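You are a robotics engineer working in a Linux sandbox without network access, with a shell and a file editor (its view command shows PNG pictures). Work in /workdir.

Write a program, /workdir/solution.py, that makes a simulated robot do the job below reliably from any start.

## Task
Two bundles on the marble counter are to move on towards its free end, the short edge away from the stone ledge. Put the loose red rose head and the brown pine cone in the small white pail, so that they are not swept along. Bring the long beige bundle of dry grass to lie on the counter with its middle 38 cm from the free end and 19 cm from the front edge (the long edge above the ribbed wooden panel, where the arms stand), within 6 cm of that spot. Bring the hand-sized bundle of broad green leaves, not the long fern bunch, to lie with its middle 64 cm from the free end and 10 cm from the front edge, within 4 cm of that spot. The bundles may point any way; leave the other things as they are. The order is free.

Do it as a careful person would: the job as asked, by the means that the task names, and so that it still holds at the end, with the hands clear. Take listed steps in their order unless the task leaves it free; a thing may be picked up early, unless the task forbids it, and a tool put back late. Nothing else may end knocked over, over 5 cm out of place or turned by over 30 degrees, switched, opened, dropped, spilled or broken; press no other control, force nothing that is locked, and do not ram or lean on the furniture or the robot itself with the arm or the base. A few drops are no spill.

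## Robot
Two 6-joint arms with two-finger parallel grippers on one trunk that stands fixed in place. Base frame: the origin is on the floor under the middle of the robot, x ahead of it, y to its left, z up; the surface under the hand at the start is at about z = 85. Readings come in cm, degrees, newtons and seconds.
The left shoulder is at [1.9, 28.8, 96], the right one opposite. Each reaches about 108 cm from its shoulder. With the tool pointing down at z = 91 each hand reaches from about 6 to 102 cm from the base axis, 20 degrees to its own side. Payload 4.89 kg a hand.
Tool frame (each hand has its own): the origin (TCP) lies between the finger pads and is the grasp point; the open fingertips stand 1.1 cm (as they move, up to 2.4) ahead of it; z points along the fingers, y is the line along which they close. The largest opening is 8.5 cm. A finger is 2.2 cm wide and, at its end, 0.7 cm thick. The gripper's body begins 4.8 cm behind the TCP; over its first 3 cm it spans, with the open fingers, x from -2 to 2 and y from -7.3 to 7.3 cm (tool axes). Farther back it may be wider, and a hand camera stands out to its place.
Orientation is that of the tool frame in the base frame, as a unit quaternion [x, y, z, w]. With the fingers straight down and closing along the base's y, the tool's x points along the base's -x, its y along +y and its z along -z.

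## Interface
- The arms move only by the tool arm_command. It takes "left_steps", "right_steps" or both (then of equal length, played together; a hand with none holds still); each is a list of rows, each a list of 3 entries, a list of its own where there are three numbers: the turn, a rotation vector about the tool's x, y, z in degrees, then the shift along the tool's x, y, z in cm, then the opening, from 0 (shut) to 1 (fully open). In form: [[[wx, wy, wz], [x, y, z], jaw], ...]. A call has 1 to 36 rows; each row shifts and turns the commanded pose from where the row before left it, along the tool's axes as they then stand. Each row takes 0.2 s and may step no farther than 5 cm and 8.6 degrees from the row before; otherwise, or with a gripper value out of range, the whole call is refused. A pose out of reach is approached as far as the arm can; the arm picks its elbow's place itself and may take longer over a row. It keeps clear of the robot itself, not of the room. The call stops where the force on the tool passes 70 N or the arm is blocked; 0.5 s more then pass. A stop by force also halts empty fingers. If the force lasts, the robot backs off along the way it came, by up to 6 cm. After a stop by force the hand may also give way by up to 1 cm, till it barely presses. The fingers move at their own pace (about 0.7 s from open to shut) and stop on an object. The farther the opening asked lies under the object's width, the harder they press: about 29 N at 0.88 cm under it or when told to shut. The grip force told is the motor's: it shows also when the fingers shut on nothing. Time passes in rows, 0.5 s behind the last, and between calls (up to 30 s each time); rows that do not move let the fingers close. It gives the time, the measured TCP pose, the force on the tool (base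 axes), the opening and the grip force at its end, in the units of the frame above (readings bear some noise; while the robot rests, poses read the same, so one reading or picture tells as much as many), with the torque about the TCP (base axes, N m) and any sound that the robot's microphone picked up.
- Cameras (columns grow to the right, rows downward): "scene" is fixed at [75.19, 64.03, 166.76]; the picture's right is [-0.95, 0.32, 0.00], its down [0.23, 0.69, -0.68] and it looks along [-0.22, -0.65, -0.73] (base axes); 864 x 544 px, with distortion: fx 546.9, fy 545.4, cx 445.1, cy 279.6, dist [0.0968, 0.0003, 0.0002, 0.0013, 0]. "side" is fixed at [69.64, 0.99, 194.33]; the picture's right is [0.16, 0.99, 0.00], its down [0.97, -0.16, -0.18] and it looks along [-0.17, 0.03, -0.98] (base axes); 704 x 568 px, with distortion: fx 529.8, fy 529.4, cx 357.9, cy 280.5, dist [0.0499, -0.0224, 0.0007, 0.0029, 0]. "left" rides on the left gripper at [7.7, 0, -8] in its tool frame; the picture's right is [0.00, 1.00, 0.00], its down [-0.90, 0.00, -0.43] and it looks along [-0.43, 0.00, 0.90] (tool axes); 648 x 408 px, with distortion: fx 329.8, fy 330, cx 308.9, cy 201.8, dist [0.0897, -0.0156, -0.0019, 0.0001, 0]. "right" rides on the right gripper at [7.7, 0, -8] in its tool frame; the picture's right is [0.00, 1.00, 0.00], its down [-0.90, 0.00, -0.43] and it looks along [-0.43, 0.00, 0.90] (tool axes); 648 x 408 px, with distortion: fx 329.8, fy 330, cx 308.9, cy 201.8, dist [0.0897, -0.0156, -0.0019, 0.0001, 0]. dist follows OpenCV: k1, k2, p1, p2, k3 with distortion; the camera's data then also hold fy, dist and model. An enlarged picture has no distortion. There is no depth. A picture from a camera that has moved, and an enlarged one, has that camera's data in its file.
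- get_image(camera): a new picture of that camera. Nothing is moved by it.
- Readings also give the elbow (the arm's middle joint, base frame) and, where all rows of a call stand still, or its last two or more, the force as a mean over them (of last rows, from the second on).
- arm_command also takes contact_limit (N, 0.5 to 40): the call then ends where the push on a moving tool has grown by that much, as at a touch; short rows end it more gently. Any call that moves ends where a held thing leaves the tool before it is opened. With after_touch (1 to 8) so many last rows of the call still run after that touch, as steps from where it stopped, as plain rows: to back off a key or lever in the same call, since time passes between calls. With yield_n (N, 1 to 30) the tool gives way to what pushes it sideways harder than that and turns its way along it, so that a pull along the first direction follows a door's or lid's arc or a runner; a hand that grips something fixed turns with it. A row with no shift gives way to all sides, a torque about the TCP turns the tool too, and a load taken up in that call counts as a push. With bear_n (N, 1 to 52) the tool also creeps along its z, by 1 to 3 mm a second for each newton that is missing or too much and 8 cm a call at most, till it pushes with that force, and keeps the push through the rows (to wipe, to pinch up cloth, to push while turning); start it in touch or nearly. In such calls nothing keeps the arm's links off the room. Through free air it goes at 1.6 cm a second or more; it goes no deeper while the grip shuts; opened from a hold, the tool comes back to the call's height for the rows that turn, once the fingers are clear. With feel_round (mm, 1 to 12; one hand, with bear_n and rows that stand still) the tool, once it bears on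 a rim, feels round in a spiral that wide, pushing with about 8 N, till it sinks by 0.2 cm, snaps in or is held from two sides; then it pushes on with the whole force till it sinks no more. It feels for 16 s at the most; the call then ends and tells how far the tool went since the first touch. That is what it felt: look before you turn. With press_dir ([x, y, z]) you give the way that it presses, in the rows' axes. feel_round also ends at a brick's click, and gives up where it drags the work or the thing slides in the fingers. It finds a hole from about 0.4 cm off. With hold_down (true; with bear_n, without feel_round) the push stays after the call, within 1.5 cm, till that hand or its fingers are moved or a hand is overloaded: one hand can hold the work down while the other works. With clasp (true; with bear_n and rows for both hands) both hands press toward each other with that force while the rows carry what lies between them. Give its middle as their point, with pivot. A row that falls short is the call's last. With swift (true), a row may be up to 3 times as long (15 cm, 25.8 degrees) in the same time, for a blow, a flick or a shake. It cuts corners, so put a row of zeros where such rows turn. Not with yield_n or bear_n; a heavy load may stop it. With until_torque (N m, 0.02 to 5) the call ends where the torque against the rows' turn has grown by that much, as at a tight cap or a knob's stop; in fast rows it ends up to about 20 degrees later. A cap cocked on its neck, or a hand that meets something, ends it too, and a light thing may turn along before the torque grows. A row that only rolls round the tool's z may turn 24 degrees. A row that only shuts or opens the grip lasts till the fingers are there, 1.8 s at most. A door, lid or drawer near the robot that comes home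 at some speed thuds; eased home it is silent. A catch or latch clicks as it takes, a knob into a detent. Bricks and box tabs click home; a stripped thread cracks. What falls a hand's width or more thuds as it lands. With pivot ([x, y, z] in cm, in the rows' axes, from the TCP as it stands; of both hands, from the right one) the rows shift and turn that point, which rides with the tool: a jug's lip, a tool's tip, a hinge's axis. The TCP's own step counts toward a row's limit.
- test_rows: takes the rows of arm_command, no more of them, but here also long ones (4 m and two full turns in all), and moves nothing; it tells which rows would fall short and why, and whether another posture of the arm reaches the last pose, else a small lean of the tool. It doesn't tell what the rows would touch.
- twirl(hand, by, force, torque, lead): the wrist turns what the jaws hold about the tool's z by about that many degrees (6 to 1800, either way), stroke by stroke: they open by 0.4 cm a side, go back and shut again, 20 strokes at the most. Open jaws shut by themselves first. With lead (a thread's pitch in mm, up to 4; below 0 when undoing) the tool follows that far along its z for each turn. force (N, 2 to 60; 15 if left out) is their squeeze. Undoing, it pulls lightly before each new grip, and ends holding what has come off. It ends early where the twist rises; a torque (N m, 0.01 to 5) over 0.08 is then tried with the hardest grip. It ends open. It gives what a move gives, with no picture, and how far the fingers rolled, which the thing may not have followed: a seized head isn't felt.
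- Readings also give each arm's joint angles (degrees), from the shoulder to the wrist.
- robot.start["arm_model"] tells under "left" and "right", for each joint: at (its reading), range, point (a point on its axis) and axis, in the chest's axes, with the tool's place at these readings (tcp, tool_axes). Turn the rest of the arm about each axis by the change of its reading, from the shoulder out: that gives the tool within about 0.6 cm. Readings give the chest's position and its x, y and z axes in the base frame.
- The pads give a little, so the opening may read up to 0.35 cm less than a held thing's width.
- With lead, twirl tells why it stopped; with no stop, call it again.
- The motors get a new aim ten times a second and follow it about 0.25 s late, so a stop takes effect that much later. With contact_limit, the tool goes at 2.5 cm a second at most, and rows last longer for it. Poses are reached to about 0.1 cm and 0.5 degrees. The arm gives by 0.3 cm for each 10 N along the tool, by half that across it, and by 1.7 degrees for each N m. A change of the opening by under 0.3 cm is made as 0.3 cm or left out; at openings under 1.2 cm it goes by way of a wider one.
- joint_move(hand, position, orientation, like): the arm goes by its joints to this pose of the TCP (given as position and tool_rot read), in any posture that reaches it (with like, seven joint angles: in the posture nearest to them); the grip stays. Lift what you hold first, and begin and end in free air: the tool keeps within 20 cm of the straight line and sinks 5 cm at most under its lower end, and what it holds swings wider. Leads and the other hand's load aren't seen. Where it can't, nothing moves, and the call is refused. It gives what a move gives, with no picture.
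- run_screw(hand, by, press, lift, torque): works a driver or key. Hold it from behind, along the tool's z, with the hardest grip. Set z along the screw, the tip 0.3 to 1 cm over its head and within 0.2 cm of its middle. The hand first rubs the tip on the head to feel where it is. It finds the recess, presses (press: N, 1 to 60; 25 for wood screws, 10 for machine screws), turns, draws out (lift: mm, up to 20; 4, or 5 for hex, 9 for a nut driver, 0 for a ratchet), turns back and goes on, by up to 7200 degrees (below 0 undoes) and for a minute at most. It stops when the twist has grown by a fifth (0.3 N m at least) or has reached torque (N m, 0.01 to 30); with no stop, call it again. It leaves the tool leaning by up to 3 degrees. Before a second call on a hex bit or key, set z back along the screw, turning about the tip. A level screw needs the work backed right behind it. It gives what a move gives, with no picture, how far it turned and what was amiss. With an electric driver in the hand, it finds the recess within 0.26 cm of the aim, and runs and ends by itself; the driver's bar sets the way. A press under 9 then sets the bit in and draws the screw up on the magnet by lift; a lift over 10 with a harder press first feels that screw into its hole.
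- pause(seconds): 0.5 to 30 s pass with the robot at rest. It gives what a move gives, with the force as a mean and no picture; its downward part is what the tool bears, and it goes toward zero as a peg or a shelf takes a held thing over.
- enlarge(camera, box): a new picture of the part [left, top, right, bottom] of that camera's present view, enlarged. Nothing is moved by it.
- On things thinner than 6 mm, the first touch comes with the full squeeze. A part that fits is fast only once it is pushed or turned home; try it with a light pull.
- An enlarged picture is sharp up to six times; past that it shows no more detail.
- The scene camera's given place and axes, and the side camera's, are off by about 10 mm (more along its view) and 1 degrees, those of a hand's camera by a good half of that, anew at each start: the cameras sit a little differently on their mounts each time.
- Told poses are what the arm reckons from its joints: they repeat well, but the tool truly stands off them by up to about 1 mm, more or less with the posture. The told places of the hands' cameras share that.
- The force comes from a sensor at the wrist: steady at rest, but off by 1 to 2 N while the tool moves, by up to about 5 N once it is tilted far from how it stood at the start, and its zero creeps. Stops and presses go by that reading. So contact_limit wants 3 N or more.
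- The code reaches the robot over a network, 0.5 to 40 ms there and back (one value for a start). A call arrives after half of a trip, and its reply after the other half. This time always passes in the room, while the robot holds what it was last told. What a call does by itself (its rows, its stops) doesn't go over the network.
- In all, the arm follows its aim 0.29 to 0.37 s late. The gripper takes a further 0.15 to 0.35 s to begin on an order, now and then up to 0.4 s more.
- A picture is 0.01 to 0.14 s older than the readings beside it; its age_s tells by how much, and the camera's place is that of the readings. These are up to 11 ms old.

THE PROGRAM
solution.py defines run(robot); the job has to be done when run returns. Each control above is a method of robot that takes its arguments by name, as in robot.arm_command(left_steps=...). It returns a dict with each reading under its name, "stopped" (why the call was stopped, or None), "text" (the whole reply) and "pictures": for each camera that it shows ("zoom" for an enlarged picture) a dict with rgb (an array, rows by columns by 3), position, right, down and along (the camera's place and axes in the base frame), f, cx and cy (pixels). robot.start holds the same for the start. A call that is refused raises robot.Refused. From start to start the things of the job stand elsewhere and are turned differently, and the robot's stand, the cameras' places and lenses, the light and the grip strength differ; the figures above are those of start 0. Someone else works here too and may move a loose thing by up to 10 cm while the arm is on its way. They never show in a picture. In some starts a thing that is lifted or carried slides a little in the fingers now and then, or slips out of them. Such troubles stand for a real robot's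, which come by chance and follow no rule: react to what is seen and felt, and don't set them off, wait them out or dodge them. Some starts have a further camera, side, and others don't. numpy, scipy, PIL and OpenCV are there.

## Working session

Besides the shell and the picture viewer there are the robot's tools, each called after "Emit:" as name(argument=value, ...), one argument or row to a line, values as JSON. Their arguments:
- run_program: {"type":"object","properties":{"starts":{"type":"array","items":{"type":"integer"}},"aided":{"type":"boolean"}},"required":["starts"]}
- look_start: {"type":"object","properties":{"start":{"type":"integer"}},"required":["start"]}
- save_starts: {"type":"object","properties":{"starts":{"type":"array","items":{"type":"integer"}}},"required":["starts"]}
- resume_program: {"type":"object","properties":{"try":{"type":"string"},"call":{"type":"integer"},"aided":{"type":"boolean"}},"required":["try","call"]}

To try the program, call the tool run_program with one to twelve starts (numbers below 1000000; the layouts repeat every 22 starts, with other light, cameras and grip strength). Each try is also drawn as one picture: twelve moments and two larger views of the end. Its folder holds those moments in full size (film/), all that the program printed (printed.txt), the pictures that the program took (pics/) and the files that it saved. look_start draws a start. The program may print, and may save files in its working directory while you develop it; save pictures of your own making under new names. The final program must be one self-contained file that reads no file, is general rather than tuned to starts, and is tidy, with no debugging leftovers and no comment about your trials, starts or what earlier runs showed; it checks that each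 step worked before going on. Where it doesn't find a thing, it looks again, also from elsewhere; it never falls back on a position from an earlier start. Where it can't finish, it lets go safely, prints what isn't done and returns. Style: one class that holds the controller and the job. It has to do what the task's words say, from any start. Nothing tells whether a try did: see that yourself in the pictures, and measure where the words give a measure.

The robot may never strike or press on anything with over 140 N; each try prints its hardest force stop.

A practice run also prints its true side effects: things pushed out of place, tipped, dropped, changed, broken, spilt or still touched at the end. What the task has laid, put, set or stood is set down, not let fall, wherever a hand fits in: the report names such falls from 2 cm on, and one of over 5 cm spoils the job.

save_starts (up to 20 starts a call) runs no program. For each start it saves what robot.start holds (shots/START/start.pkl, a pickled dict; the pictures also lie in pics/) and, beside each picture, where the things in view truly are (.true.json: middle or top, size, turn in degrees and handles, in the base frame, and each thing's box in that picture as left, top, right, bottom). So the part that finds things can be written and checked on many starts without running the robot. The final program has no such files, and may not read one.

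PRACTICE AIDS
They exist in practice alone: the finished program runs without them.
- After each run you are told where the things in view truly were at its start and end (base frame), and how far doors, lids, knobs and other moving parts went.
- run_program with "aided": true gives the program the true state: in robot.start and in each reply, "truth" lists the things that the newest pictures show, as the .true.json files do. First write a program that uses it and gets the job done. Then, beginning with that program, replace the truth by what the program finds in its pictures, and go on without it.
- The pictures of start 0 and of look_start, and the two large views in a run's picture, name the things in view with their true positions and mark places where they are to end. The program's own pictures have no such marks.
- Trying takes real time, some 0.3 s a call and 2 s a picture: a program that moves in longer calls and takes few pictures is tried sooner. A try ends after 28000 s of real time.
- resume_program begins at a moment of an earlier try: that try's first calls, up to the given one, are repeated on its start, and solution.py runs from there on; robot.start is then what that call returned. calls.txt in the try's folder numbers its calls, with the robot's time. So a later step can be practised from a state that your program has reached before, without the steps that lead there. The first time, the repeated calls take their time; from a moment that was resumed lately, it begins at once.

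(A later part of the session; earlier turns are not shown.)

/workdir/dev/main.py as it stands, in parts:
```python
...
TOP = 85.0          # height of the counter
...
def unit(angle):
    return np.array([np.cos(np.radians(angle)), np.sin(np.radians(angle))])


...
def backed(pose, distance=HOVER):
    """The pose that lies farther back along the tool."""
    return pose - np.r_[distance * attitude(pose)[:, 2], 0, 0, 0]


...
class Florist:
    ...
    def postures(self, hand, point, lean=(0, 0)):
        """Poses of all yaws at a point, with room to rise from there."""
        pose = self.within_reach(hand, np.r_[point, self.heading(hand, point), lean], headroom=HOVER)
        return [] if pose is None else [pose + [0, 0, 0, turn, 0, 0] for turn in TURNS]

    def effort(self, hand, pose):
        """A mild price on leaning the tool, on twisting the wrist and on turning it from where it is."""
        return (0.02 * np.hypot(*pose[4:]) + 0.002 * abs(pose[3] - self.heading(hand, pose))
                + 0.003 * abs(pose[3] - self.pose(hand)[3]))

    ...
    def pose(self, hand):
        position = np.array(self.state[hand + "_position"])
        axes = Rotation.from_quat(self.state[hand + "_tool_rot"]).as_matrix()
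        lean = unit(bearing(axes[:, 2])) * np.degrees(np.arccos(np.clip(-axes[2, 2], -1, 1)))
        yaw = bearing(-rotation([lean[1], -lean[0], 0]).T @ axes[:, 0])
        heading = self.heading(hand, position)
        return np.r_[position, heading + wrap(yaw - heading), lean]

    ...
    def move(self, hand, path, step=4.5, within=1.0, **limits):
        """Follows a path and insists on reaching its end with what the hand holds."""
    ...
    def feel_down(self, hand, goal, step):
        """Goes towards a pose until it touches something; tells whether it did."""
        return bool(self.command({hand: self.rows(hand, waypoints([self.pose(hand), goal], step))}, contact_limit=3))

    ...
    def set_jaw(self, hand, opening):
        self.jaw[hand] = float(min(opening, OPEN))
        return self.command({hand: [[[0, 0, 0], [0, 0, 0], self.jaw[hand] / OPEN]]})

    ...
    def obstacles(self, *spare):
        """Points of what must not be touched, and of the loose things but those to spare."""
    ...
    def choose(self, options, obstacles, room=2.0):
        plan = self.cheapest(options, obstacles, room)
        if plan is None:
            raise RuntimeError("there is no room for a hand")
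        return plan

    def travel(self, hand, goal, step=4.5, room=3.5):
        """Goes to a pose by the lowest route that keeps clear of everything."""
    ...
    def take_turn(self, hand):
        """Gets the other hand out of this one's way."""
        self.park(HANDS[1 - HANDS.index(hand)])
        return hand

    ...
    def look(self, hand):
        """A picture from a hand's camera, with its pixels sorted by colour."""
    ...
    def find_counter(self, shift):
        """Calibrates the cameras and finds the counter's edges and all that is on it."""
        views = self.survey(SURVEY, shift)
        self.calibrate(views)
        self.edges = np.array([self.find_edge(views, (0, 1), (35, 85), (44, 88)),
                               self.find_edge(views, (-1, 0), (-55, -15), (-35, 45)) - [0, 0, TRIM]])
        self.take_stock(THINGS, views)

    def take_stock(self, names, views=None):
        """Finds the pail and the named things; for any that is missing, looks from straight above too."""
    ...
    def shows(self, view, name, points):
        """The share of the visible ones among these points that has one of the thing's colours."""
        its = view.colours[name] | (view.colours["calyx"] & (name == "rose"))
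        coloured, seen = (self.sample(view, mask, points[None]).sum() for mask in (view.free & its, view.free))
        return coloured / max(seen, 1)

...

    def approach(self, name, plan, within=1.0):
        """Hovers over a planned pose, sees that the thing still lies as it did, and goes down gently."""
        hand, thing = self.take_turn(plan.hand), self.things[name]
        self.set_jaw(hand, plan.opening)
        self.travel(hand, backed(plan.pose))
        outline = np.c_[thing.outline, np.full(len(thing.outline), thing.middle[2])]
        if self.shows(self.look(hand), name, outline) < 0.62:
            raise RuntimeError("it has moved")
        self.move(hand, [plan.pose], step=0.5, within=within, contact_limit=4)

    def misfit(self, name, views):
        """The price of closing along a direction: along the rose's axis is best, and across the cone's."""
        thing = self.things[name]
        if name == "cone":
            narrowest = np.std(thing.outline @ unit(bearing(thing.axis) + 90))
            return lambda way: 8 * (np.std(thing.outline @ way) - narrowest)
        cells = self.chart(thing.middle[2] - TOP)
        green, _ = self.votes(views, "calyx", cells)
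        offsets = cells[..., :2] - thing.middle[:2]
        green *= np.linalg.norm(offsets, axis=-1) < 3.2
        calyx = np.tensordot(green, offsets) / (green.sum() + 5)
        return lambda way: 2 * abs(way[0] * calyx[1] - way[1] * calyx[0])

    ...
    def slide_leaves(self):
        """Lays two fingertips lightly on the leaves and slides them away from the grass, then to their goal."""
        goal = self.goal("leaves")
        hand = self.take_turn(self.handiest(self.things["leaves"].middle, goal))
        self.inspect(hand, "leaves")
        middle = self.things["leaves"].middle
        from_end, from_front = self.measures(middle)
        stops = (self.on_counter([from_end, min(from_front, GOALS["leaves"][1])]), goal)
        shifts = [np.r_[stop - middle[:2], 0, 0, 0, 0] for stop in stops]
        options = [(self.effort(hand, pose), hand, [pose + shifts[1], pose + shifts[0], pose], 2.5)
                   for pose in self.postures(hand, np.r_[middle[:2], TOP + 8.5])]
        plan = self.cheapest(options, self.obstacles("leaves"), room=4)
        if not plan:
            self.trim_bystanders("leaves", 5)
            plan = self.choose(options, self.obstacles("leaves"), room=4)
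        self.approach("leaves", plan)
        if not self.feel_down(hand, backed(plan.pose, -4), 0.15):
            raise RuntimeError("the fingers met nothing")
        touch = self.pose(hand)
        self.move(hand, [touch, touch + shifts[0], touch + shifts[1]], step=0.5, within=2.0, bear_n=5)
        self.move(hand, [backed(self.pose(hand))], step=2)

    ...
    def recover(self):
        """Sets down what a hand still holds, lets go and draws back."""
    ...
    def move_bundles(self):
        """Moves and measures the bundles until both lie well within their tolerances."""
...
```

Emit:
run_program(
  starts=[146,151,149,141,143,150],
  aided=true,
)

```text
start 146: the program ran to its end; ended at 311 s after 216 calls; force stops 0; side effects: none; picture: runs/028_start146/film.png
truly, at the start (base frame, cm): rose head middle [45.6, 4.7, 86.7], turned -35.0 degrees; dye pail middle [82.5, -14.8, 92.5], turned -88.0 degrees; pine cone middle [86.5, 2.1, 87.8], turned 148.0 degrees; dry grass bundle middle [62.0, 3.0, 87.7], turned 0.0 degrees; marble counter top [49.0, 10.0, 85.0], turned -90.0 degrees; bundle of washed leaves middle [45.4, -22.7, 86.7], turned 0.0 degrees
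truly, at the end (base frame, cm): rose head middle [83.0, -15.0, 87.1], turned -28.0 degrees; dye pail middle [82.5, -14.9, 92.5], turned -88.0 degrees; pine cone middle [79.5, -14.3, 88.2], turned 104.0 degrees; dry grass bundle middle [53.2, 22.5, 87.7], turned 16.0 degrees; marble counter top [49.0, 10.0, 85.0], turned -90.0 degrees; bundle of washed leaves middle [45.0, -3.7, 86.7], turned 3.0 degrees; fern bunch middle [52.0, -43.2, 89.4], turned -90.0 degrees; rose petal middle [36.5, -46.3, 85.1], turned 110.0 degrees; rose petal middle [62.2, 60.2, 85.2], turned -100.0 degrees
truly, parts that move: blue tape dispenser roll turns from 0 (shut) to 360 (open) degrees: -0 at the start, -0 to -0 on the way, -0 at the end; blue small tape dispenser roll turns from 0 (shut) to 360 (open) degrees: -0 at the start, -0 to -0 on the way, -0 at the end
slide_leaves: the right hand stopped short: None
Done.

start 151: the program ran to its end; ended at 252 s after 181 calls; force stops 0; side effects: none; picture: runs/028_start151/film.png
truly, at the start (base frame, cm): rose head middle [54.1, 6.1, 86.7], turned 163.0 degrees; dye pail middle [87.9, -21.5, 92.5], turned -4.0 degrees; pine cone middle [80.1, -6.8, 87.8], turned -92.0 degrees; dry grass bundle middle [67.0, 3.0, 87.7], turned 0.0 degrees; marble counter top [54.0, 10.0, 85.0], turned -90.0 degrees; bundle of washed leaves middle [54.5, -20.9, 86.7], turned 88.0 degrees
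truly, at the end (base frame, cm): rose head middle [84.9, -20.6, 87.1], turned -160.0 degrees; dye pail middle [87.9, -21.5, 92.5], turned -4.0 degrees; pine cone middle [89.8, -20.5, 88.2], turned -4.0 degrees; dry grass bundle middle [58.4, 22.3, 87.7], turned 15.0 degrees; marble counter top [54.0, 10.0, 85.0], turned -90.0 degrees; bundle of washed leaves middle [50.1, -3.2, 86.7], turned 88.0 degrees; rose petal middle [41.6, -46.3, 85.1], turned 110.0 degrees; fern bunch middle [57.0, -43.2, 89.4], turned -90.0 degrees
truly, parts that move: blue tape dispenser roll turns from 0 (shut) to 360 (open) degrees: -0 at the start, -0 to -0 on the way, -0 at the end; blue small tape dispenser roll turns from 0 (shut) to 360 (open) degrees: -0 at the start, -0 to -0 on the way, -0 at the end
Done.

start 149: the program ran to its end; ended at 435 s after 302 calls; force stops 0; side effects: none; picture: runs/028_start149/film.png
truly, at the start (base frame, cm): rose head middle [53.1, 1.0, 86.7], turned 141.0 degrees; dye pail middle [90.9, -24.0, 92.5], turned -57.0 degrees; pine cone middle [81.7, 5.4, 87.8], turned -89.0 degrees; dry grass bundle middle [67.0, 3.0, 87.7], turned 0.0 degrees; marble counter top [54.0, 10.0, 85.0], turned -90.0 degrees; bundle of washed leaves middle [50.4, -22.7, 86.7], turned 0.0 degrees
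truly, at the end (base frame, cm): rose head middle [93.4, -22.0, 87.1], turned 41.0 degrees; dye pail middle [90.9, -24.1, 92.5], turned -57.0 degrees; pine cone middle [89.6, -26.1, 86.8], turned -121.0 degrees; dry grass bundle middle [58.4, 22.2, 87.7], turned 16.0 degrees; marble counter top [54.0, 10.0, 85.0], turned -90.0 degrees; bundle of washed leaves middle [50.6, -3.8, 86.7], turned 2.0 degrees; rose petal middle [41.6, -46.3, 85.1], turned 110.0 degrees; fern bunch middle [57.0, -43.2, 89.4], turned -90.0 degrees
truly, parts that move: blue tape dispenser roll turns from 0 (shut) to 360 (open) degrees: -0 at the start, -0 to -0 on the way, -0 at the end; blue small tape dispenser roll turns from 0 (shut) to 360 (open) degrees: -0 at the start, -0 to -0 on the way, -0 at the end
stow cone: it has moved
stow cone: it slipped in the fingers
stow cone: it slipped in the fingers
Done.

start 141: the program ran to its end; ended at 322 s after 228 calls; force stops 0; side effects: none; picture: runs/028_start141/film.png
truly, at the start (base frame, cm): rose head middle [44.3, -5.5, 86.7], turned 40.0 degrees; dye pail middle [79.6, -3.6, 92.5], turned -10.0 degrees; pine cone middle [71.7, 9.3, 87.8], turned -16.0 degrees; dry grass bundle middle [57.0, 8.0, 87.7], turned 0.0 degrees; marble counter top [44.0, 15.0, 85.0], turned -90.0 degrees; bundle of washed leaves middle [41.6, -16.4, 86.7], turned -171.0 degrees; fern bunch middle [47.0, -38.2, 89.4], turned -90.0 degrees; blue tape dispenser roll middle [75.6, 40.5, 92.1], turned to -0.0 degrees (shut 0.0, open 360.0)
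truly, at the end (base frame, cm): rose head middle [80.1, -3.2, 87.1], turned 25.0 degrees; dye pail middle [79.7, -3.7, 92.5], turned -10.0 degrees; pine cone middle [76.6, -4.0, 88.2], turned -3.0 degrees; dry grass bundle middle [48.4, 27.6, 87.7], turned 14.0 degrees; marble counter top [44.0, 15.0, 85.0], turned -90.0 degrees; bundle of washed leaves middle [39.7, 1.7, 86.7], turned -171.0 degrees; fern bunch middle [47.0, -38.2, 89.4], turned -90.0 degrees; rose petal middle [31.5, -41.3, 85.1], turned 110.0 degrees; rose petal middle [57.2, 65.2, 85.2], turned -100.0 degrees
truly, parts that move: blue tape dispenser roll turns from 0 (shut) to 360 (open) degrees: -0 at the start, -0 to -0 on the way, -0 at the end; blue small tape dispenser roll turns from 0 (shut) to 360 (open) degrees: -0 at the start, -0 to -0 on the way, -0 at the end
stow cone: it slipped in the fingers
Done.

start 143: the program ran to its end; ended at 257 s after 186 calls; force stops 0; side effects: none; picture: runs/028_start143/film.png
truly, at the start (base frame, cm): rose head middle [54.6, -15.2, 86.7], turned 158.0 degrees; dye pail middle [87.7, -25.7, 92.5], turned 90.0 degrees; pine cone middle [82.1, -7.5, 87.8], turned 144.0 degrees; dry grass bundle middle [67.0, -2.0, 87.7], turned 0.0 degrees; marble counter top [54.0, 5.0, 85.0], turned -90.0 degrees; bundle of washed leaves middle [50.4, -27.7, 86.7], turned 0.0 degrees
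truly, at the end (base frame, cm): rose head middle [85.3, -24.6, 87.1], turned -84.0 degrees; dye pail middle [87.7, -25.7, 92.5], turned 90.0 degrees; pine cone middle [86.6, -28.0, 86.8], turned 136.0 degrees; dry grass bundle middle [58.2, 17.2, 87.7], turned 16.0 degrees; marble counter top [54.0, 5.0, 85.0], turned -90.0 degrees; bundle of washed leaves middle [50.2, -9.1, 86.7], turned 3.0 degrees; rose petal middle [41.6, -51.3, 85.1], turned 110.0 degrees; fern bunch middle [57.0, -48.2, 89.4], turned -90.0 degrees
truly, parts that move: blue tape dispenser roll turns from 0 (shut) to 360 (open) degrees: -0 at the start, -0 to -0 on the way, -0 at the end; blue small tape dispenser roll turns from 0 (shut) to 360 (open) degrees: -0 at the start, -0 to -0 on the way, -0 at the end
Done.

start 150: the program ran to its end; ended at 266 s after 181 calls; force stops 0; side effects: none; picture: runs/028_start150/film.png
truly, at the start (base frame, cm): rose head middle [41.6, 4.0, 86.7], turned 179.0 degrees; dye pail middle [96.9, 2.7, 92.5], turned -13.0 degrees; pine cone middle [76.8, 15.8, 87.8], turned -174.0 degrees; dry grass bundle middle [62.0, 8.0, 87.7], turned 0.0 degrees; marble counter top [49.0, 15.0, 85.0], turned -90.0 degrees; bundle of washed leaves middle [44.0, -14.6, 86.7], turned 176.0 degrees; rose petal middle [36.6, -41.3, 85.1], turned 110.0 degrees; fern bunch middle [52.0, -38.2, 89.4], turned -90.0 degrees
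truly, at the end (base frame, cm): rose head middle [95.7, 5.5, 87.2], turned 173.0 degrees; dye pail middle [96.8, 2.7, 92.5], turned -13.0 degrees; pine cone middle [98.4, 2.1, 86.8], turned 0.0 degrees; dry grass bundle middle [52.9, 27.5, 87.7], turned 16.0 degrees; marble counter top [49.0, 15.0, 85.0], turned -90.0 degrees; bundle of washed leaves middle [44.3, 1.9, 86.7], turned -179.0 degrees; fern bunch middle [52.0, -38.2, 89.4], turned -90.0 degrees; rose petal middle [36.6, -41.3, 85.1], turned 110.0 degrees; bouquet in orange paper middle [9.8, -66.7, 109.3], turned -97.0 degrees
truly, parts that move: blue tape dispenser roll turns from 0 (shut) to 360 (open) degrees: -0 at the start, -0 to -0 on the way, -0 at the end; blue small tape dispenser roll turns from 0 (shut) to 360 (open) degrees: -0 at the start, -0 to -0 on the way, -0 at the end
Done.
```

```bash
cd /workdir; for r in 146 149 150; do echo == $r; awk '/^slide_leaves/{p=1} p' runs/028_start$r/log.txt | grep -v "view \|find_pail" | cut -c1-210 | head -60; done
```

```text
== 146
slide_leaves
  #154 t210 l n9 [40.0, 45.0, 120.0, 0.1, 0.5, -0.1] ask8.50 w8.53 g0.0 F[-0.2, -0.3, -0.3] J6 -28.2 
inspect right leaves
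choose -> right [47.9, -19.8, 110.7, -41.7, 0.0, 0.0] 8.5 gap 26.7 cpu 0.0
  #155 t211 r n3 [47.9, -19.8, 110.6, -41.7, 0.2, -0.2] ask8.50 w8.48 g0.2 F[0.6, -0.6, -0.6] J6 53.4 
choose -> right [42.6, -25.7, 110.7, -41.7, 0.0, 0.0] 8.5 gap 28.2 cpu 0.0
  #157 t212 r n2 [42.6, -25.7, 110.8, -41.7, 0.0, 0.4] ask8.50 w8.48 g0.2 F[0.5, -0.2, -0.4] J6 45.9 
inspect -> {'grass': ([53.4, 23.0, 87.3], 101, 293), 'leaves': ([44.9, -22.7, 87.2], -158, 140)} 
choose -> right [44.9, -22.7, 93.5, -41.6, 0.0, 0.0] 2.5 gap 9.2 cpu 0.0
approach leaves
  #159 t215 r n1 [42.6, -25.8, 110.8, -41.8, -0.2, 0.2] ask2.50 w2.52 g0.1 F[0.7, -0.3, -1.1] J6 46.0 
  #160 t216 r n3 [44.9, -22.7, 100.5, -41.3, -0.0, -0.1] ask2.50 w2.52 g0.1 F[0.0, -0.2, 0.3] J6 49.8 
shows -> 0.98520446
  #162 t220 r n14 [45.0, -22.7, 93.5, -41.8, 0.1, -0.0] ask2.50 w2.52 g0.1 F[-0.2, -0.4, -0.8] J6 50.3 
  #163 t226 r n27 [45.0, -22.6, 89.6, -41.3, -0.0, -0.1] ask2.50 w2.52 g0.1 F[-0.3, -0.6, 0.2] J6 49.8 stopped in row 27 (right hand): the force on the tool changed by as much as was asked; the commanded pose n
  #164 t234 r n36 [45.1, -6.2, 87.3, -41.3, 0.1, -0.1] ask2.50 w2.52 g0.8 F[-0.7, -4.4, 5.5] J6 69.2 
  #165 t236 r n6 [45.2, -3.2, 87.3, -41.3, 0.1, -0.1] ask2.50 w2.52 g0.3 F[1.2, -3.9, 5.6] J6 72.1 
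slide_leaves RAISED the right hand stopped short: None
recover
  #166 t237 r n1 [45.1, -3.1, 87.3, -41.3, -0.0, -0.1] ask3.32 w3.33 g0.1 F[0.2, -0.6, -1.3] J6 72.1 
  #167 t239 r n4 [45.1, -3.1, 94.1, -41.3, 0.1, -0.0] ask3.32 w3.33 g0.0 F[-0.2, -0.3, -0.7] J6 72.1 
  #168 t241 r n10 [39.9, -35.0, 120.0, -0.0, 0.5, 0.3] ask3.32 w3.33 g0.1 F[-0.1, -0.5, -1.3] J6 -11.5 
  #169 t243 r n1 [39.9, -35.0, 120.0, 0.1, 0.2, -0.2] ask8.50 w8.53 g0.1 F[0.6, -0.4, -1.3] J6 -11.1 
take_stock
  #170 t245 l n5 [38.0, 25.0, 128.0, 0.0, -0.2, 0.1] ask8.50 w8.53 g0.0 F[-0.1, 0.2, -0.1] J6 6.4 
  #170 t245 r n5 [38.1, -20.0, 128.0, 0.0, -0.1, -0.1] ask8.50 w8.53 g0.0 F[0.3, -0.4, -0.8] J6 14.3 
  #173 t247 l n4 [51.9, 33.9, 126.1, -0.1, -5.8, -0.1] ask8.50 w8.53 g0.1 F[-0.7, -0.1, -0.5] J6 -6.4 
  #173 t247 r n4 [52.0, -12.1, 126.1, 0.0, -6.0, 0.2] ask8.50 w8.53 g0.1 F[0.4, 0.1, -1.3] J6 17.8 
  #176 t251 l n10 [55.1, 38.1, 119.9, 70.0, 0.1, 0.1] ask8.50 w8.53 g0.0 F[-0.4, 0.0, 0.3] J6 58.9 
  #176 t251 r n10 [62.0, -20.0, 122.0, 49.9, 7.9, 0.1] ask8.50 w8.53 g0.1 F[-0.3, -0.3, -0.1] J6 -40.9 
  #179 t254 l n10 [68.0, 18.0, 122.1, -0.1, 8.0, -0.1] ask8.50 w8.53 g0.1 F[-0.5, 0.7, 0.2] J6 9.7 
  #179 t254 r n10 [68.0, -22.0, 122.0, -0.1, 7.9, -0.1] ask8.50 w8.53 g0.0 F[-0.7, -0.6, -0.7] J6 6.4 
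  #182 t256 l n8 [64.0, 22.0, 121.9, -59.8, 7.8, 0.0] ask8.50 w8.53 g0.0 F[0.3, 0.0, 0.4] J6 -53.1 
  #182 t256 r n8 [53.9, -24.0, 119.9, -40.2, 0.3, 0.2] ask8.50 w8.53 g0.1 F[0.5, -0.7, -1.1] J6 45.6 
take_stock -> {'grass': ([53.4, 22.8, 87.3], 101, 293), 'leaves': ([41.8, -29.0, 86.7], -159, 73)} {'grass': [54.0, 22.9], 'leaves': [45.0, -3.1]}
slide_leaves
  #185 t260 l n9 [40.0, 45.0, 119.9, -0.1, 0.3, -0.1] ask8.50 w8.53 g0.1 F[-0.1, 0.2, -0.4] J6 -28.5 
inspect right leaves
choose -> right [44.5, -26.0, 110.7, -40.7, 0.0, 0.0] 8.5 gap 27.6 cpu 0.0
  #186 t262 r n3 [44.4, -26.1, 110.7, -40.6, 0.0, -0.3] ask8.50 w8.53 g0.1 F[0.3, -0.5, -0.2] J6 44.5 
choose -> right [39.2, -32.1, 110.7, -40.7, 0.0, 0.0] 8.5 gap 27.6 cpu 0.0
  #188 t263 r n2 [39.3, -32.1, 110.7, -40.7, 0.2, 0.4] ask8.50 w8.53 g0.1 F[0.6, -0.2, -1.1] J6 34.3 
inspect -> {'grass': ([53.4, 22.8, 87.3], 101, 293), 'leaves': ([41.4, -28.9, 87.2], -158, 138)} 
choose -> right [41.4, -28.9, 93.5, -40.5, 0.0, 0.0] 2.5 gap 6.7 cpu 0.0
approach leaves
  #190 t265 r n1 [39.3, -32.0, 110.7, -40.7, -0.0, 0.3] ask2.50 w2.44 g0.0 F[0.2, -0.4, -0.9] J6 34.4 
  #191 t266 r n3 [41.4, -29.0, 100.4, -40.7, -0.0, -0.1] ask2.50 w2.44 g0.0 F[-0.1, -1.4, -1.0] J6 40.1 
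shows -> 0.9893006
  #193 t270 r n14 [41.4, -29.0, 93.5, -40.2, 0.0, 0.0] ask2.50 w2.44 g0.1 F[0.2, -0.5, -0.9] J6 39.6 
  #194 t275 r n27 [41.4, -29.0, 90.6, -40.7, 0.0, 0.0] ask2.50 w2.44 g0.3 F[0.7, -0.5, -0.1] J6 40.1 stopped in row 21 (right hand): the force on the tool changed by as much as was asked; the commanded pose now
  #195 t283 r n36 [43.5, -12.4, 90.5, -40.6, 0.1, -0.3] ask2.50 w2.52 g1.0 F[-0.3, -3.0, 4.0] J6 62.7 
  #196 t287 r n19 [44.7, -3.2, 90.5, -40.6, 0.2, -0.3] ask2.50 w2.47 g1.2 F[0.5, -2.7, 4.3] J6 71.7 
  #197 t288 r n4 [44.7, -3.1, 97.2, -40.5, -0.2, 0.2] ask2.50 w2.44 g0.1 F[0.1, -0.9, -1.0] J6 71.4 
take_stock
  #198 t291 r n9 [39.8, -35.0, 120.0, -0.0, 0.2, 0.2] ask2.50 w2.44 g0.0 F[0.6, 0.0, -0.5] J6 -11.3 
  #199 t293 r n1 [39.9, -35.0, 120.1, -0.0, 0.2, 0.0] ask8.50 w8.48 g0.0 F[0.2, 0.2, -1.2] J6 -11.1 
  #200 t294 l n5 [38.0, 25.0, 128.0, -0.1, -0.2, 0.2] ask8.50 w8.53 g0.1 F[-0.2, 0.7, 0.3] J6 6.4 
  #200 t294 r n5 [38.0, -19.9, 127.9, 0.0, 0.0, -0.6] ask8.50 w8.48 g0.1 F[0.2, -0.7, -0.8] J6 14.8 
  #203 t297 l n4 [51.9, 34.0, 126.1, 0.2, -5.7, -0.4] ask8.50 w8.53 g0.0 F[-0.8, 0.3, -0.3] J6 -6.4 
  #203 t297 r n4 [52.0, -12.1, 126.1, 0.0, -6.0, 0.3] ask8.50 w8.48 g0.1 F[0.7, -0.3, -1.0] J6 17.8 
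== 149
slide_leaves
  #271 t386 l n9 [39.9, 44.9, 120.1, 0.2, 0.2, -0.3] ask8.50 w8.53 g0.1 F[0.9, -0.3, -0.3] J6 -28.0 
inspect right leaves
choose -> right [52.5, -19.2, 110.7, -32.5, 0.0, 0.0] 8.5 gap 27.0 cpu 0.0
  #272 t387 r n3 [52.4, -19.3, 110.8, -32.6, 0.0, -0.3] ask8.50 w8.48 g0.2 F[0.7, -0.2, 0.8] J6 43.7 
choose -> right [48.2, -26.0, 110.7, -32.5, 0.0, 0.0] 8.5 gap 28.1 cpu 0.0
  #274 t388 r n2 [48.2, -26.1, 110.6, -32.5, 0.1, 0.4] ask8.50 w8.48 g0.0 F[0.3, 0.0, 0.8] J6 35.6 
inspect -> {'grass': ([58.6, 23.1, 87.3], 100, 307), 'leaves': ([50.1, -22.6, 87.2], -159, 140)} 
choose -> right [50.1, -22.6, 93.5, -32.4, 0.0, 0.0] 2.5 gap 8.3 cpu 0.0
approach leaves
  #276 t391 r n1 [48.2, -26.1, 110.6, -32.3, 0.1, 0.2] ask2.50 w2.57 g0.0 F[1.0, 0.1, 0.8] J6 35.5 
  #277 t392 r n3 [50.1, -22.5, 100.5, -32.3, -0.1, 0.1] ask2.50 w2.57 g0.0 F[0.6, -0.7, 0.4] J6 39.9 
shows -> 0.99199325
  #279 t396 r n14 [50.0, -22.6, 93.5, -32.3, 0.1, -0.1] ask2.50 w2.57 g0.1 F[0.8, -0.2, 0.4] J6 40.0 
  #280 t400 r n27 [50.0, -22.6, 90.7, -32.3, 0.1, -0.1] ask2.50 w2.57 g0.2 F[0.3, 0.4, 1.1] J6 40.0 stopped in row 21 (right hand): the force on the tool changed by as much as was asked; the commanded pose now 
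  #281 t408 r n36 [50.2, -5.9, 90.6, -32.3, 0.2, -0.3] ask2.50 w2.57 g0.8 F[0.3, -3.1, 5.5] J6 58.2 
  #282 t410 r n5 [50.3, -3.4, 90.6, -32.3, 0.2, -0.3] ask2.50 w2.57 g0.8 F[0.5, -2.7, 5.9] J6 60.4 
  #283 t412 r n4 [50.3, -3.4, 97.4, -32.3, 0.0, 0.1] ask2.50 w2.57 g0.0 F[0.5, -0.5, -0.6] J6 60.2 
take_stock
  #284 t414 r n9 [39.9, -34.9, 120.1, -0.1, -0.1, -0.2] ask2.50 w2.57 g0.0 F[0.1, -0.5, 0.4] J6 -10.6 
  #285 t416 r n1 [40.0, -34.9, 120.1, -0.1, -0.1, -0.3] ask8.50 w8.53 g0.1 F[0.0, -0.3, 0.3] J6 -10.5 
  #286 t417 l n5 [38.0, 25.0, 128.0, 0.2, 0.1, 0.1] ask8.50 w8.53 g0.1 F[0.4, 0.8, -1.2] J6 6.6 
  #286 t417 r n5 [38.0, -20.0, 128.1, -0.1, -0.2, 0.0] ask8.50 w8.53 g0.0 F[0.7, -0.5, -0.3] J6 14.4 
  #289 t420 l n4 [52.1, 33.9, 125.9, -0.1, -5.8, -0.1] ask8.50 w8.53 g0.1 F[0.0, 0.3, 0.1] J6 -6.5 
  #289 t420 r n4 [52.0, -12.0, 126.1, -0.1, -5.7, 0.2] ask8.50 w8.53 g0.1 F[0.5, -0.1, 1.3] J6 18.1 
  #292 t424 l n10 [55.0, 38.0, 120.1, 69.8, -0.2, -0.1] ask8.50 w8.53 g0.1 F[0.3, 0.1, 0.0] J6 58.6 
  #292 t424 r n10 [62.1, -20.0, 122.0, 50.3, 8.0, 0.1] ask8.50 w8.53 g0.0 F[0.2, 0.1, -0.3] J6 -41.2 
  #295 t426 l n10 [68.0, 18.0, 121.9, 0.0, 8.0, 0.2] ask8.50 w8.53 g0.0 F[-0.1, 1.1, 0.6] J6 10.1 
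  #295 t426 r n10 [68.0, -22.0, 122.0, -0.2, 7.9, -0.1] ask8.50 w8.53 g0.2 F[0.3, 0.0, -0.4] J6 6.6 
  #298 t429 l n9 [64.0, 22.0, 121.9, -59.8, 7.9, -0.0] ask8.50 w8.53 g0.1 F[0.5, -0.5, -0.7] J6 -53.1 
  #298 t429 r n9 [54.0, -24.0, 119.9, -39.9, 0.4, 0.2] ask8.50 w8.53 g0.1 F[0.3, 0.1, 0.4] J6 45.1 
take_stock -> {'grass': ([58.6, 22.9, 87.3], 100, 308), 'leaves': ([50.5, -3.7, 86.7], -164, 71)} {'grass': [59.1, 22.8], 'leaves': [50.1, -3.2]}
recover
  #301 t433 l n9 [40.1, 45.1, 120.0, -0.2, 0.1, -0.2] ask8.50 w8.53 g0.1 F[0.3, 0.4, -0.5] J6 -28.6 
  #302 t435 r n6 [40.0, -35.0, 120.1, -0.2, -0.1, 0.2] ask8.50 w8.53 g0.0 F[0.5, 0.0, 0.2] J6 -11.0 
== 150
slide_leaves
  #151 t217 l n9 [40.0, 44.8, 119.9, 0.1, 0.0, -0.3] ask8.50 w8.52 g0.1 F[0.3, -0.5, -0.6] J6 -28.1 
inspect right leaves
choose -> right [46.7, -11.6, 110.7, -40.9, 0.0, 0.0] 8.5 gap 24.0 cpu 0.0
  #152 t219 r n4 [46.6, -11.6, 110.7, -40.6, 0.4, -0.0] ask8.50 w8.52 g0.0 F[0.4, -0.3, 0.3] J6 62.2 
choose -> right [41.4, -17.6, 110.7, -40.9, 0.0, 0.0] 8.5 gap 24.7 cpu 0.0
  #154 t220 r n2 [41.4, -17.6, 110.7, -41.1, -0.3, 0.2] ask8.50 w8.52 g0.0 F[0.8, 0.0, 0.3] J6 57.3 
inspect -> {'grass': ([53.0, 28.2, 87.3], 101, 299), 'leaves': ([44.2, -14.7, 87.1], -168, 148)} 
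choose -> right [44.2, -14.7, 93.5, -41.1, 0.0, 0.0] 2.5 gap 9.8 cpu 0.0
approach leaves
  #156 t223 r n1 [41.4, -17.6, 110.7, -41.1, -0.4, 0.0] ask2.50 w2.56 g0.0 F[0.7, 0.1, -0.2] J6 57.4 
  #157 t224 r n3 [44.3, -14.7, 100.5, -41.2, 0.1, -0.1] ask2.50 w2.56 g0.1 F[-0.3, 0.4, 0.8] J6 60.2 
shows -> 0.98647815
  #159 t228 r n14 [44.2, -14.8, 93.5, -41.1, 0.2, -0.1] ask2.50 w2.56 g0.1 F[0.6, -0.1, 0.3] J6 60.1 
  #160 t232 r n27 [44.3, -14.8, 90.6, -41.2, -0.1, 0.3] ask2.50 w2.56 g0.0 F[0.2, -0.4, 1.3] J6 59.9 stopped in row 21 (right hand): the force on the tool changed by as much as was asked; the commanded pose now
  #161 t240 r n36 [44.8, 1.9, 90.5, -41.1, -0.1, -0.1] ask2.50 w2.56 g0.5 F[1.1, -3.6, 5.3] J6 76.4 
  #162 t242 r n4 [44.7, 1.9, 97.3, -41.1, -0.1, 0.0] ask2.50 w2.56 g0.0 F[1.2, -0.5, 0.0] J6 76.4 
take_stock
  #163 t244 r n10 [40.2, -35.1, 119.9, 0.3, 0.1, 0.7] ask2.50 w2.56 g0.0 F[0.3, 0.4, -0.1] J6 -12.0 
  #164 t246 r n1 [40.2, -35.1, 119.9, 0.2, -0.2, 0.3] ask8.50 w8.52 g0.0 F[0.0, 0.6, -0.1] J6 -11.8 
  #165 t248 l n5 [38.0, 25.0, 128.0, 0.0, 0.0, 0.0] ask8.50 w8.52 g0.0 F[0.0, 0.3, -0.5] J6 6.4 
  #165 t248 r n5 [37.9, -20.0, 128.0, 0.3, 0.1, -0.2] ask8.50 w8.52 g0.1 F[1.0, -1.1, 0.4] J6 14.2 
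  #168 t250 l n4 [52.0, 34.0, 126.0, 0.0, -6.1, -0.1] ask8.50 w8.52 g0.1 F[0.0, -0.1, -0.2] J6 -6.5 
  #168 t250 r n4 [52.0, -12.2, 126.1, -0.2, -5.7, 0.4] ask8.50 w8.52 g0.1 F[0.2, -0.3, 0.2] J6 17.9 
  #171 t254 l n10 [55.0, 38.0, 120.0, 70.0, 0.1, 0.2] ask8.50 w8.52 g0.0 F[-0.2, -0.4, 0.0] J6 59.0 
  #171 t254 r n10 [62.1, -20.0, 121.9, 49.8, 7.6, -0.3] ask8.50 w8.52 g0.1 F[0.1, 1.1, 0.2] J6 -40.7 
  #174 t257 l n10 [68.0, 18.0, 122.0, -0.1, 7.8, -0.2] ask8.50 w8.52 g0.1 F[-0.3, 0.3, -0.4] J6 9.7 
  #174 t257 r n10 [68.0, -22.0, 122.1, 0.1, 8.1, 0.1] ask8.50 w8.52 g0.1 F[0.5, 0.2, 0.4] J6 6.2 
  #177 t259 l n8 [64.0, 22.0, 122.0, -59.9, 8.2, 0.0] ask8.50 w8.52 g0.1 F[0.5, -0.2, -0.3] J6 -53.1 
  #177 t259 r n8 [54.0, -23.9, 120.0, -40.2, 0.2, -0.2] ask8.50 w8.52 g0.1 F[0.7, 0.5, 0.0] J6 45.7 
take_stock -> {'grass': ([53.0, 28.3, 87.3], 101, 297), 'leaves': ([44.4, 2.0, 86.7], -165, 72)} {'grass': [53.9, 28.0], 'leaves': [44.9, 2.0]}
recover
  #180 t264 l n9 [40.0, 44.9, 120.0, -0.0, -0.1, -0.1] ask8.50 w8.52 g0.0 F[0.1, -0.6, -0.5] J6 -28.0 
  #181 t266 r n6 [40.1, -35.1, 120.0, 0.1, -0.1, 0.3] ask8.50 w8.52 g0.1 F[1.0, 0.4, -0.3] J6 -11.5 
```

```bash
cd /workdir; python - <<'E'
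s=open('dev/main.py').read()
old=s[s.index("    def approach(self, name, plan, within=1.0):"):s.index("    def misfit(")]
new='''    def confirm(self, hand, name):
        """Sees that a thing still lies as it did."""
        thing = self.things[name]
        outline = np.c_[thing.outline, np.full(len(thing.outline), thing.middle[2])]
        if self.shows(self.look(hand), name, outline) < 0.62:
            raise RuntimeError("it has moved")

    def approach(self, name, plan, within=1.0):
        """Hovers over a planned pose and, if the thing is still there, goes down gently."""
        hand = self.take_turn(plan.hand)
        self.set_jaw(hand, plan.opening)
        self.travel(hand, backed(plan.pose))
        self.confirm(hand, name)
        self.move(hand, [plan.pose], step=0.5, within=within, contact_limit=4)

'''
s=s.replace(old,new)
s=s.replace('''            raise RuntimeError("the fingers met nothing")
        touch = self.pose(hand)
''','''            raise RuntimeError("the fingers met nothing")
        self.confirm(hand, "leaves")
        touch = self.pose(hand)
''')
open('dev/main.py','w').write(s)
E
cat > dev/bench2.py <<'E'


def HOOK(job,L):
    rng=np.random.default_rng(int(abs(L.start['left_position'][0])*1000+abs(L.start['left_position'][1])*37))
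    job.find_counter(0); a=rng.uniform(-110,-40); d=rng.uniform(6,10)*unit(a)
    hand='right'; job.take_turn(hand); m=job.things['leaves'].middle
    opts=[(job.effort(hand,p),hand,[p],2.5) for p in job.postures(hand,np.r_[m[:2],TOP+8.5])]
    plan=job.choose(opts,job.obstacles('leaves'),room=10)
    try:
        job.approach('leaves',plan); job.feel_down(hand,backed(plan.pose,-4),0.15); t=job.pose(hand)
        # stop where the leaves would come up against the fern
        O=cKDTree(job.bystanders[job.bystanders[:,2]<TOP+2][:,:2])
        while np.linalg.norm(d)>2 and O.query(job.things['leaves'].outline+d*0.8)[0].min()<0.6: d*=0.92
        job.move(hand,[t,t+np.r_[d,0,0,0,0]],step=0.5,within=2,bear_n=5); job.move(hand,[backed(job.pose(hand))],step=2)
    except RuntimeError as e: print('bench:',e); job.recover()
    job.take_stock(['leaves','grass']); print('moved by',np.round(d,1),'now',L.truth['bundle of washed leaves']['centre'],'fern',L.truth.get('fern bunch',{}).get('centre'))
    job.move_bundles(); job.recover()
E
cat dev/main.py dev/tail.py dev/bench2.py > solution.py; python -c "import ast;ast.parse(open('solution.py').read())"
```

```text
(no output)
```

Emit:
run_program(
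  starts=[146,151,149,141,143,150,140,145],
  aided=true,
)

```text
start 146: the program ran to its end; ended at 180 s after 124 calls; force stops 0; side effects: none; picture: runs/029_start146/film.png
truly, at the start (base frame, cm): rose head middle [45.6, 4.7, 86.7], turned -35.0 degrees; dye pail middle [82.5, -14.8, 92.5], turned -88.0 degrees; pine cone middle [86.5, 2.1, 87.8], turned 148.0 degrees; dry grass bundle middle [62.0, 3.0, 87.7], turned 0.0 degrees; marble counter top [49.0, 10.0, 85.0], turned -90.0 degrees; bundle of washed leaves middle [45.4, -22.7, 86.7], turned 0.0 degrees
truly, at the end (base frame, cm): rose head middle [45.6, 4.7, 86.7], turned -35.0 degrees; dye pail middle [82.5, -14.8, 92.5], turned -88.0 degrees; pine cone middle [86.5, 2.1, 87.8], turned 148.0 degrees; dry grass bundle middle [53.2, 22.3, 87.7], turned 14.0 degrees; marble counter top [49.0, 10.0, 85.0], turned -90.0 degrees; bundle of washed leaves middle [45.7, -3.5, 86.7], turned 4.0 degrees; fern bunch middle [52.0, -43.2, 89.4], turned -90.0 degrees; rose petal middle [36.5, -46.3, 85.1], turned 110.0 degrees; rose petal middle [62.2, 60.2, 85.2], turned -100.0 degrees
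truly, parts that move: blue tape dispenser roll turns from 0 (shut) to 360 (open) degrees: -0 at the start, -0 to -0 on the way, -0 at the end; blue small tape dispenser roll turns from 0 (shut) to 360 (open) degrees: -0 at the start, -0 to -0 on the way, -0 at the end
moved by [ 4.3 -5.2] now [49.5, -27.9, 86.7] fern [52.0, -43.2, 89.4]

start 151: the program ran to its end; ended at 182 s after 125 calls; force stops 0; side effects: none; picture: runs/029_start151/film.png
truly, at the start (base frame, cm): rose head middle [54.1, 6.1, 86.7], turned 163.0 degrees; dye pail middle [87.9, -21.5, 92.5], turned -4.0 degrees; pine cone middle [80.1, -6.8, 87.8], turned -92.0 degrees; dry grass bundle middle [67.0, 3.0, 87.7], turned 0.0 degrees; marble counter top [54.0, 10.0, 85.0], turned -90.0 degrees; bundle of washed leaves middle [54.5, -20.9, 86.7], turned 88.0 degrees
truly, at the end (base frame, cm): rose head middle [54.1, 6.1, 86.7], turned 163.0 degrees; dye pail middle [87.9, -21.5, 92.5], turned -4.0 degrees; pine cone middle [80.1, -6.8, 87.8], turned -92.0 degrees; dry grass bundle middle [58.3, 22.1, 87.7], turned 16.0 degrees; marble counter top [54.0, 10.0, 85.0], turned -90.0 degrees; bundle of washed leaves middle [50.4, -3.3, 86.7], turned 86.0 degrees; rose petal middle [41.6, -46.3, 85.1], turned 110.0 degrees; fern bunch middle [57.3, -44.5, 89.4], turned -89.0 degrees
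truly, parts that move: blue tape dispenser roll turns from 0 (shut) to 360 (open) degrees: -0 at the start, -0 to -0 on the way, -0 at the end; blue small tape dispenser roll turns from 0 (shut) to 360 (open) degrees: -0 at the start, -0 to -0 on the way, -0 at the end
moved by [ 3.  -5.5] now [54.8, -33.3, 86.7] fern [57.3, -44.5, 89.4]

start 149: the program ran to its end; ended at 173 s after 124 calls; force stops 0; side effects: none; picture: runs/029_start149/film.png
truly, at the start (base frame, cm): rose head middle [53.1, 1.0, 86.7], turned 141.0 degrees; dye pail middle [90.9, -24.0, 92.5], turned -57.0 degrees; pine cone middle [81.7, 5.4, 87.8], turned -89.0 degrees; dry grass bundle middle [67.0, 3.0, 87.7], turned 0.0 degrees; marble counter top [54.0, 10.0, 85.0], turned -90.0 degrees; bundle of washed leaves middle [50.4, -22.7, 86.7], turned 0.0 degrees
truly, at the end (base frame, cm): rose head middle [53.5, 2.3, 86.7], turned 142.0 degrees; dye pail middle [90.9, -24.0, 92.5], turned -57.0 degrees; pine cone middle [81.7, 5.4, 87.8], turned -89.0 degrees; dry grass bundle middle [58.5, 22.1, 87.7], turned 16.0 degrees; marble counter top [54.0, 10.0, 85.0], turned -90.0 degrees; bundle of washed leaves middle [50.4, -3.7, 86.7], turned 4.0 degrees; rose petal middle [41.6, -46.3, 85.1], turned 110.0 degrees; fern bunch middle [57.0, -43.2, 89.4], turned -90.0 degrees
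truly, parts that move: blue tape dispenser roll turns from 0 (shut) to 360 (open) degrees: -0 at the start, -0 to -0 on the way, -0 at the end; blue small tape dispenser roll turns from 0 (shut) to 360 (open) degrees: -0 at the start, -0 to -0 on the way, -0 at the end
moved by [ 4.6 -6.1] now [54.8, -28.7, 86.7] fern [57.0, -43.2, 89.4]

start 141: the program ran to its end; ended at 172 s after 124 calls; force stops 0; side effects: none; picture: runs/029_start141/film.png
truly, at the start (base frame, cm): rose head middle [44.3, -5.5, 86.7], turned 40.0 degrees; dye pail middle [79.6, -3.6, 92.5], turned -10.0 degrees; pine cone middle [71.7, 9.3, 87.8], turned -16.0 degrees; dry grass bundle middle [57.0, 8.0, 87.7], turned 0.0 degrees; marble counter top [44.0, 15.0, 85.0], turned -90.0 degrees; bundle of washed leaves middle [41.6, -16.4, 86.7], turned -171.0 degrees; fern bunch middle [47.0, -38.2, 89.4], turned -90.0 degrees; blue tape dispenser roll middle [75.6, 40.5, 92.1], turned to -0.0 degrees (shut 0.0, open 360.0)
truly, at the end (base frame, cm): rose head middle [47.1, -0.7, 86.7], turned -6.0 degrees; dye pail middle [79.6, -3.6, 92.5], turned -10.0 degrees; pine cone middle [71.7, 9.3, 87.8], turned -16.0 degrees; dry grass bundle middle [48.2, 27.5, 87.7], turned 14.0 degrees; marble counter top [44.0, 15.0, 85.0], turned -90.0 degrees; bundle of washed leaves middle [39.5, 1.7, 86.7], turned -173.0 degrees; fern bunch middle [47.0, -38.2, 89.4], turned -90.0 degrees; rose petal middle [31.5, -41.3, 85.1], turned 110.0 degrees; rose petal middle [57.2, 65.2, 85.2], turned -100.0 degrees
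truly, parts that move: blue tape dispenser roll turns from 0 (shut) to 360 (open) degrees: -0 at the start, -0 to -0 on the way, -0 at the end; blue small tape dispenser roll turns from 0 (shut) to 360 (open) degrees: -0 at the start, -0 to -0 on the way, -0 at the end
moved by [ 3.8 -6.9] now [45.4, -23.1, 86.7] fern [47.0, -38.2, 89.4]

start 143: the program ran to its end; ended at 174 s after 124 calls; force stops 0; side effects: none; picture: runs/029_start143/film.png
truly, at the start (base frame, cm): rose head middle [54.6, -15.2, 86.7], turned 158.0 degrees; dye pail middle [87.7, -25.7, 92.5], turned 90.0 degrees; pine cone middle [82.1, -7.5, 87.8], turned 144.0 degrees; dry grass bundle middle [67.0, -2.0, 87.7], turned 0.0 degrees; marble counter top [54.0, 5.0, 85.0], turned -90.0 degrees; bundle of washed leaves middle [50.4, -27.7, 86.7], turned 0.0 degrees
truly, at the end (base frame, cm): rose head middle [57.5, -9.1, 86.7], turned 151.0 degrees; dye pail middle [87.7, -25.7, 92.5], turned 90.0 degrees; pine cone middle [82.1, -7.5, 87.8], turned 144.0 degrees; dry grass bundle middle [58.2, 17.6, 87.7], turned 16.0 degrees; marble counter top [54.0, 5.0, 85.0], turned -90.0 degrees; bundle of washed leaves middle [50.4, -8.5, 86.7], turned -4.0 degrees; rose petal middle [41.6, -51.3, 85.1], turned 110.0 degrees; fern bunch middle [57.0, -48.2, 89.4], turned -90.0 degrees
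truly, parts that move: blue tape dispenser roll turns from 0 (shut) to 360 (open) degrees: -0 at the start, -0 to -0 on the way, -0 at the end; blue small tape dispenser roll turns from 0 (shut) to 360 (open) degrees: -0 at the start, -0 to -0 on the way, -0 at the end
moved by [ 3.1 -5.2] now [53.4, -32.7, 86.7] fern [57.0, -48.2, 89.4]

start 150: the program ran to its end; ended at 179 s after 126 calls; force stops 0; side effects: none; picture: runs/029_start150/film.png
truly, at the start (base frame, cm): rose head middle [41.6, 4.0, 86.7], turned 179.0 degrees; dye pail middle [96.9, 2.7, 92.5], turned -13.0 degrees; pine cone middle [76.8, 15.8, 87.8], turned -174.0 degrees; dry grass bundle middle [62.0, 8.0, 87.7], turned 0.0 degrees; marble counter top [49.0, 15.0, 85.0], turned -90.0 degrees; bundle of washed leaves middle [44.0, -14.6, 86.7], turned 176.0 degrees; rose petal middle [36.6, -41.3, 85.1], turned 110.0 degrees; fern bunch middle [52.0, -38.2, 89.4], turned -90.0 degrees
truly, at the end (base frame, cm): rose head middle [41.0, 6.3, 86.7], turned -128.0 degrees; dye pail middle [96.9, 2.7, 92.5], turned -13.0 degrees; pine cone middle [76.8, 15.8, 87.8], turned -174.0 degrees; dry grass bundle middle [53.1, 27.5, 87.7], turned 16.0 degrees; marble counter top [49.0, 15.0, 85.0], turned -90.0 degrees; bundle of washed leaves middle [44.4, 2.1, 86.7], turned 176.0 degrees; fern bunch middle [52.0, -38.2, 89.4], turned -90.0 degrees; rose petal middle [36.6, -41.3, 85.1], turned 110.0 degrees
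truly, parts that move: blue tape dispenser roll turns from 0 (shut) to 360 (open) degrees: -0 at the start, -0 to -0 on the way, -0 at the end; blue small tape dispenser roll turns from 0 (shut) to 360 (open) degrees: -0 at the start, -0 to -0 on the way, -0 at the end
moved by [-1. -7.] now [43.1, -21.5, 86.7] fern [52.0, -38.2, 89.4]

start 140: the program ran to its end; ended at 179 s after 125 calls; force stops 0; side effects: none; picture: runs/029_start140/film.png
truly, at the start (base frame, cm): rose head middle [48.3, 2.7, 86.7], turned 125.0 degrees; dye pail middle [80.6, 4.6, 92.5], turned -37.0 degrees; pine cone middle [80.1, -12.1, 87.8], turned -80.0 degrees; dry grass bundle middle [62.0, 3.0, 87.7], turned 0.0 degrees; marble counter top [49.0, 10.0, 85.0], turned -90.0 degrees; bundle of washed leaves middle [45.4, -22.7, 86.7], turned 0.0 degrees; fern bunch middle [52.0, -43.2, 89.4], turned -90.0 degrees
truly, at the end (base frame, cm): rose head middle [48.3, 2.7, 86.7], turned 125.0 degrees; dye pail middle [80.6, 4.6, 92.5], turned -37.0 degrees; pine cone middle [80.1, -12.1, 87.8], turned -80.0 degrees; dry grass bundle middle [53.3, 22.3, 87.7], turned 16.0 degrees; marble counter top [49.0, 10.0, 85.0], turned -90.0 degrees; bundle of washed leaves middle [45.1, -3.7, 86.7], turned 2.0 degrees; fern bunch middle [52.0, -43.2, 89.4], turned -90.0 degrees; rose petal middle [36.6, -46.3, 85.1], turned 110.0 degrees; rose petal middle [62.2, 60.3, 85.2], turned -100.0 degrees
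truly, parts that move: blue tape dispenser roll turns from 0 (shut) to 360 (open) degrees: -0 at the start, -0 to -0 on the way, -0 at the end; blue small tape dispenser roll turns from 0 (shut) to 360 (open) degrees: -0 at the start, -0 to -0 on the way, -0 at the end
moved by [-0.5 -6.6] now [44.9, -29.2, 86.7] fern [52.0, -43.2, 89.4]

start 145: the program ran to its end; ended at 182 s after 125 calls; force stops 0; side effects: none; picture: runs/029_start145/film.png
truly, at the start (base frame, cm): rose head middle [38.3, -8.9, 86.7], turned 126.0 degrees; dye pail middle [89.5, -24.9, 92.5], turned -72.0 degrees; pine cone middle [89.8, -7.9, 87.8], turned 16.0 degrees; dry grass bundle middle [62.0, 3.0, 87.7], turned 0.0 degrees; marble counter top [49.0, 10.0, 85.0], turned -90.0 degrees; bundle of washed leaves middle [45.4, -22.7, 86.7], turned 0.0 degrees
truly, at the end (base frame, cm): rose head middle [37.8, -8.5, 86.7], turned 143.0 degrees; dye pail middle [89.5, -24.9, 92.5], turned -72.0 degrees; pine cone middle [89.8, -7.9, 87.8], turned 16.0 degrees; dry grass bundle middle [53.3, 21.7, 87.7], turned 30.0 degrees; marble counter top [49.0, 10.0, 85.0], turned -90.0 degrees; bundle of washed leaves middle [45.5, -3.8, 86.7], turned 2.0 degrees; fern bunch middle [52.0, -43.2, 89.4], turned -90.0 degrees; rose petal middle [36.6, -46.3, 85.1], turned 110.0 degrees; rose petal middle [62.2, 60.3, 85.2], turned -100.0 degrees
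truly, parts that move: blue tape dispenser roll turns from 0 (shut) to 360 (open) degrees: -0 at the start, -0 to -0 on the way, -0 at the end; blue small tape dispenser roll turns from 0 (shut) to 360 (open) degrees: -0 at the start, -0 to -0 on the way, -0 at the end
moved by [ 3.5 -7.2] now [50.8, -15.8, 86.7] fern [52.0, -43.2, 89.4]
```

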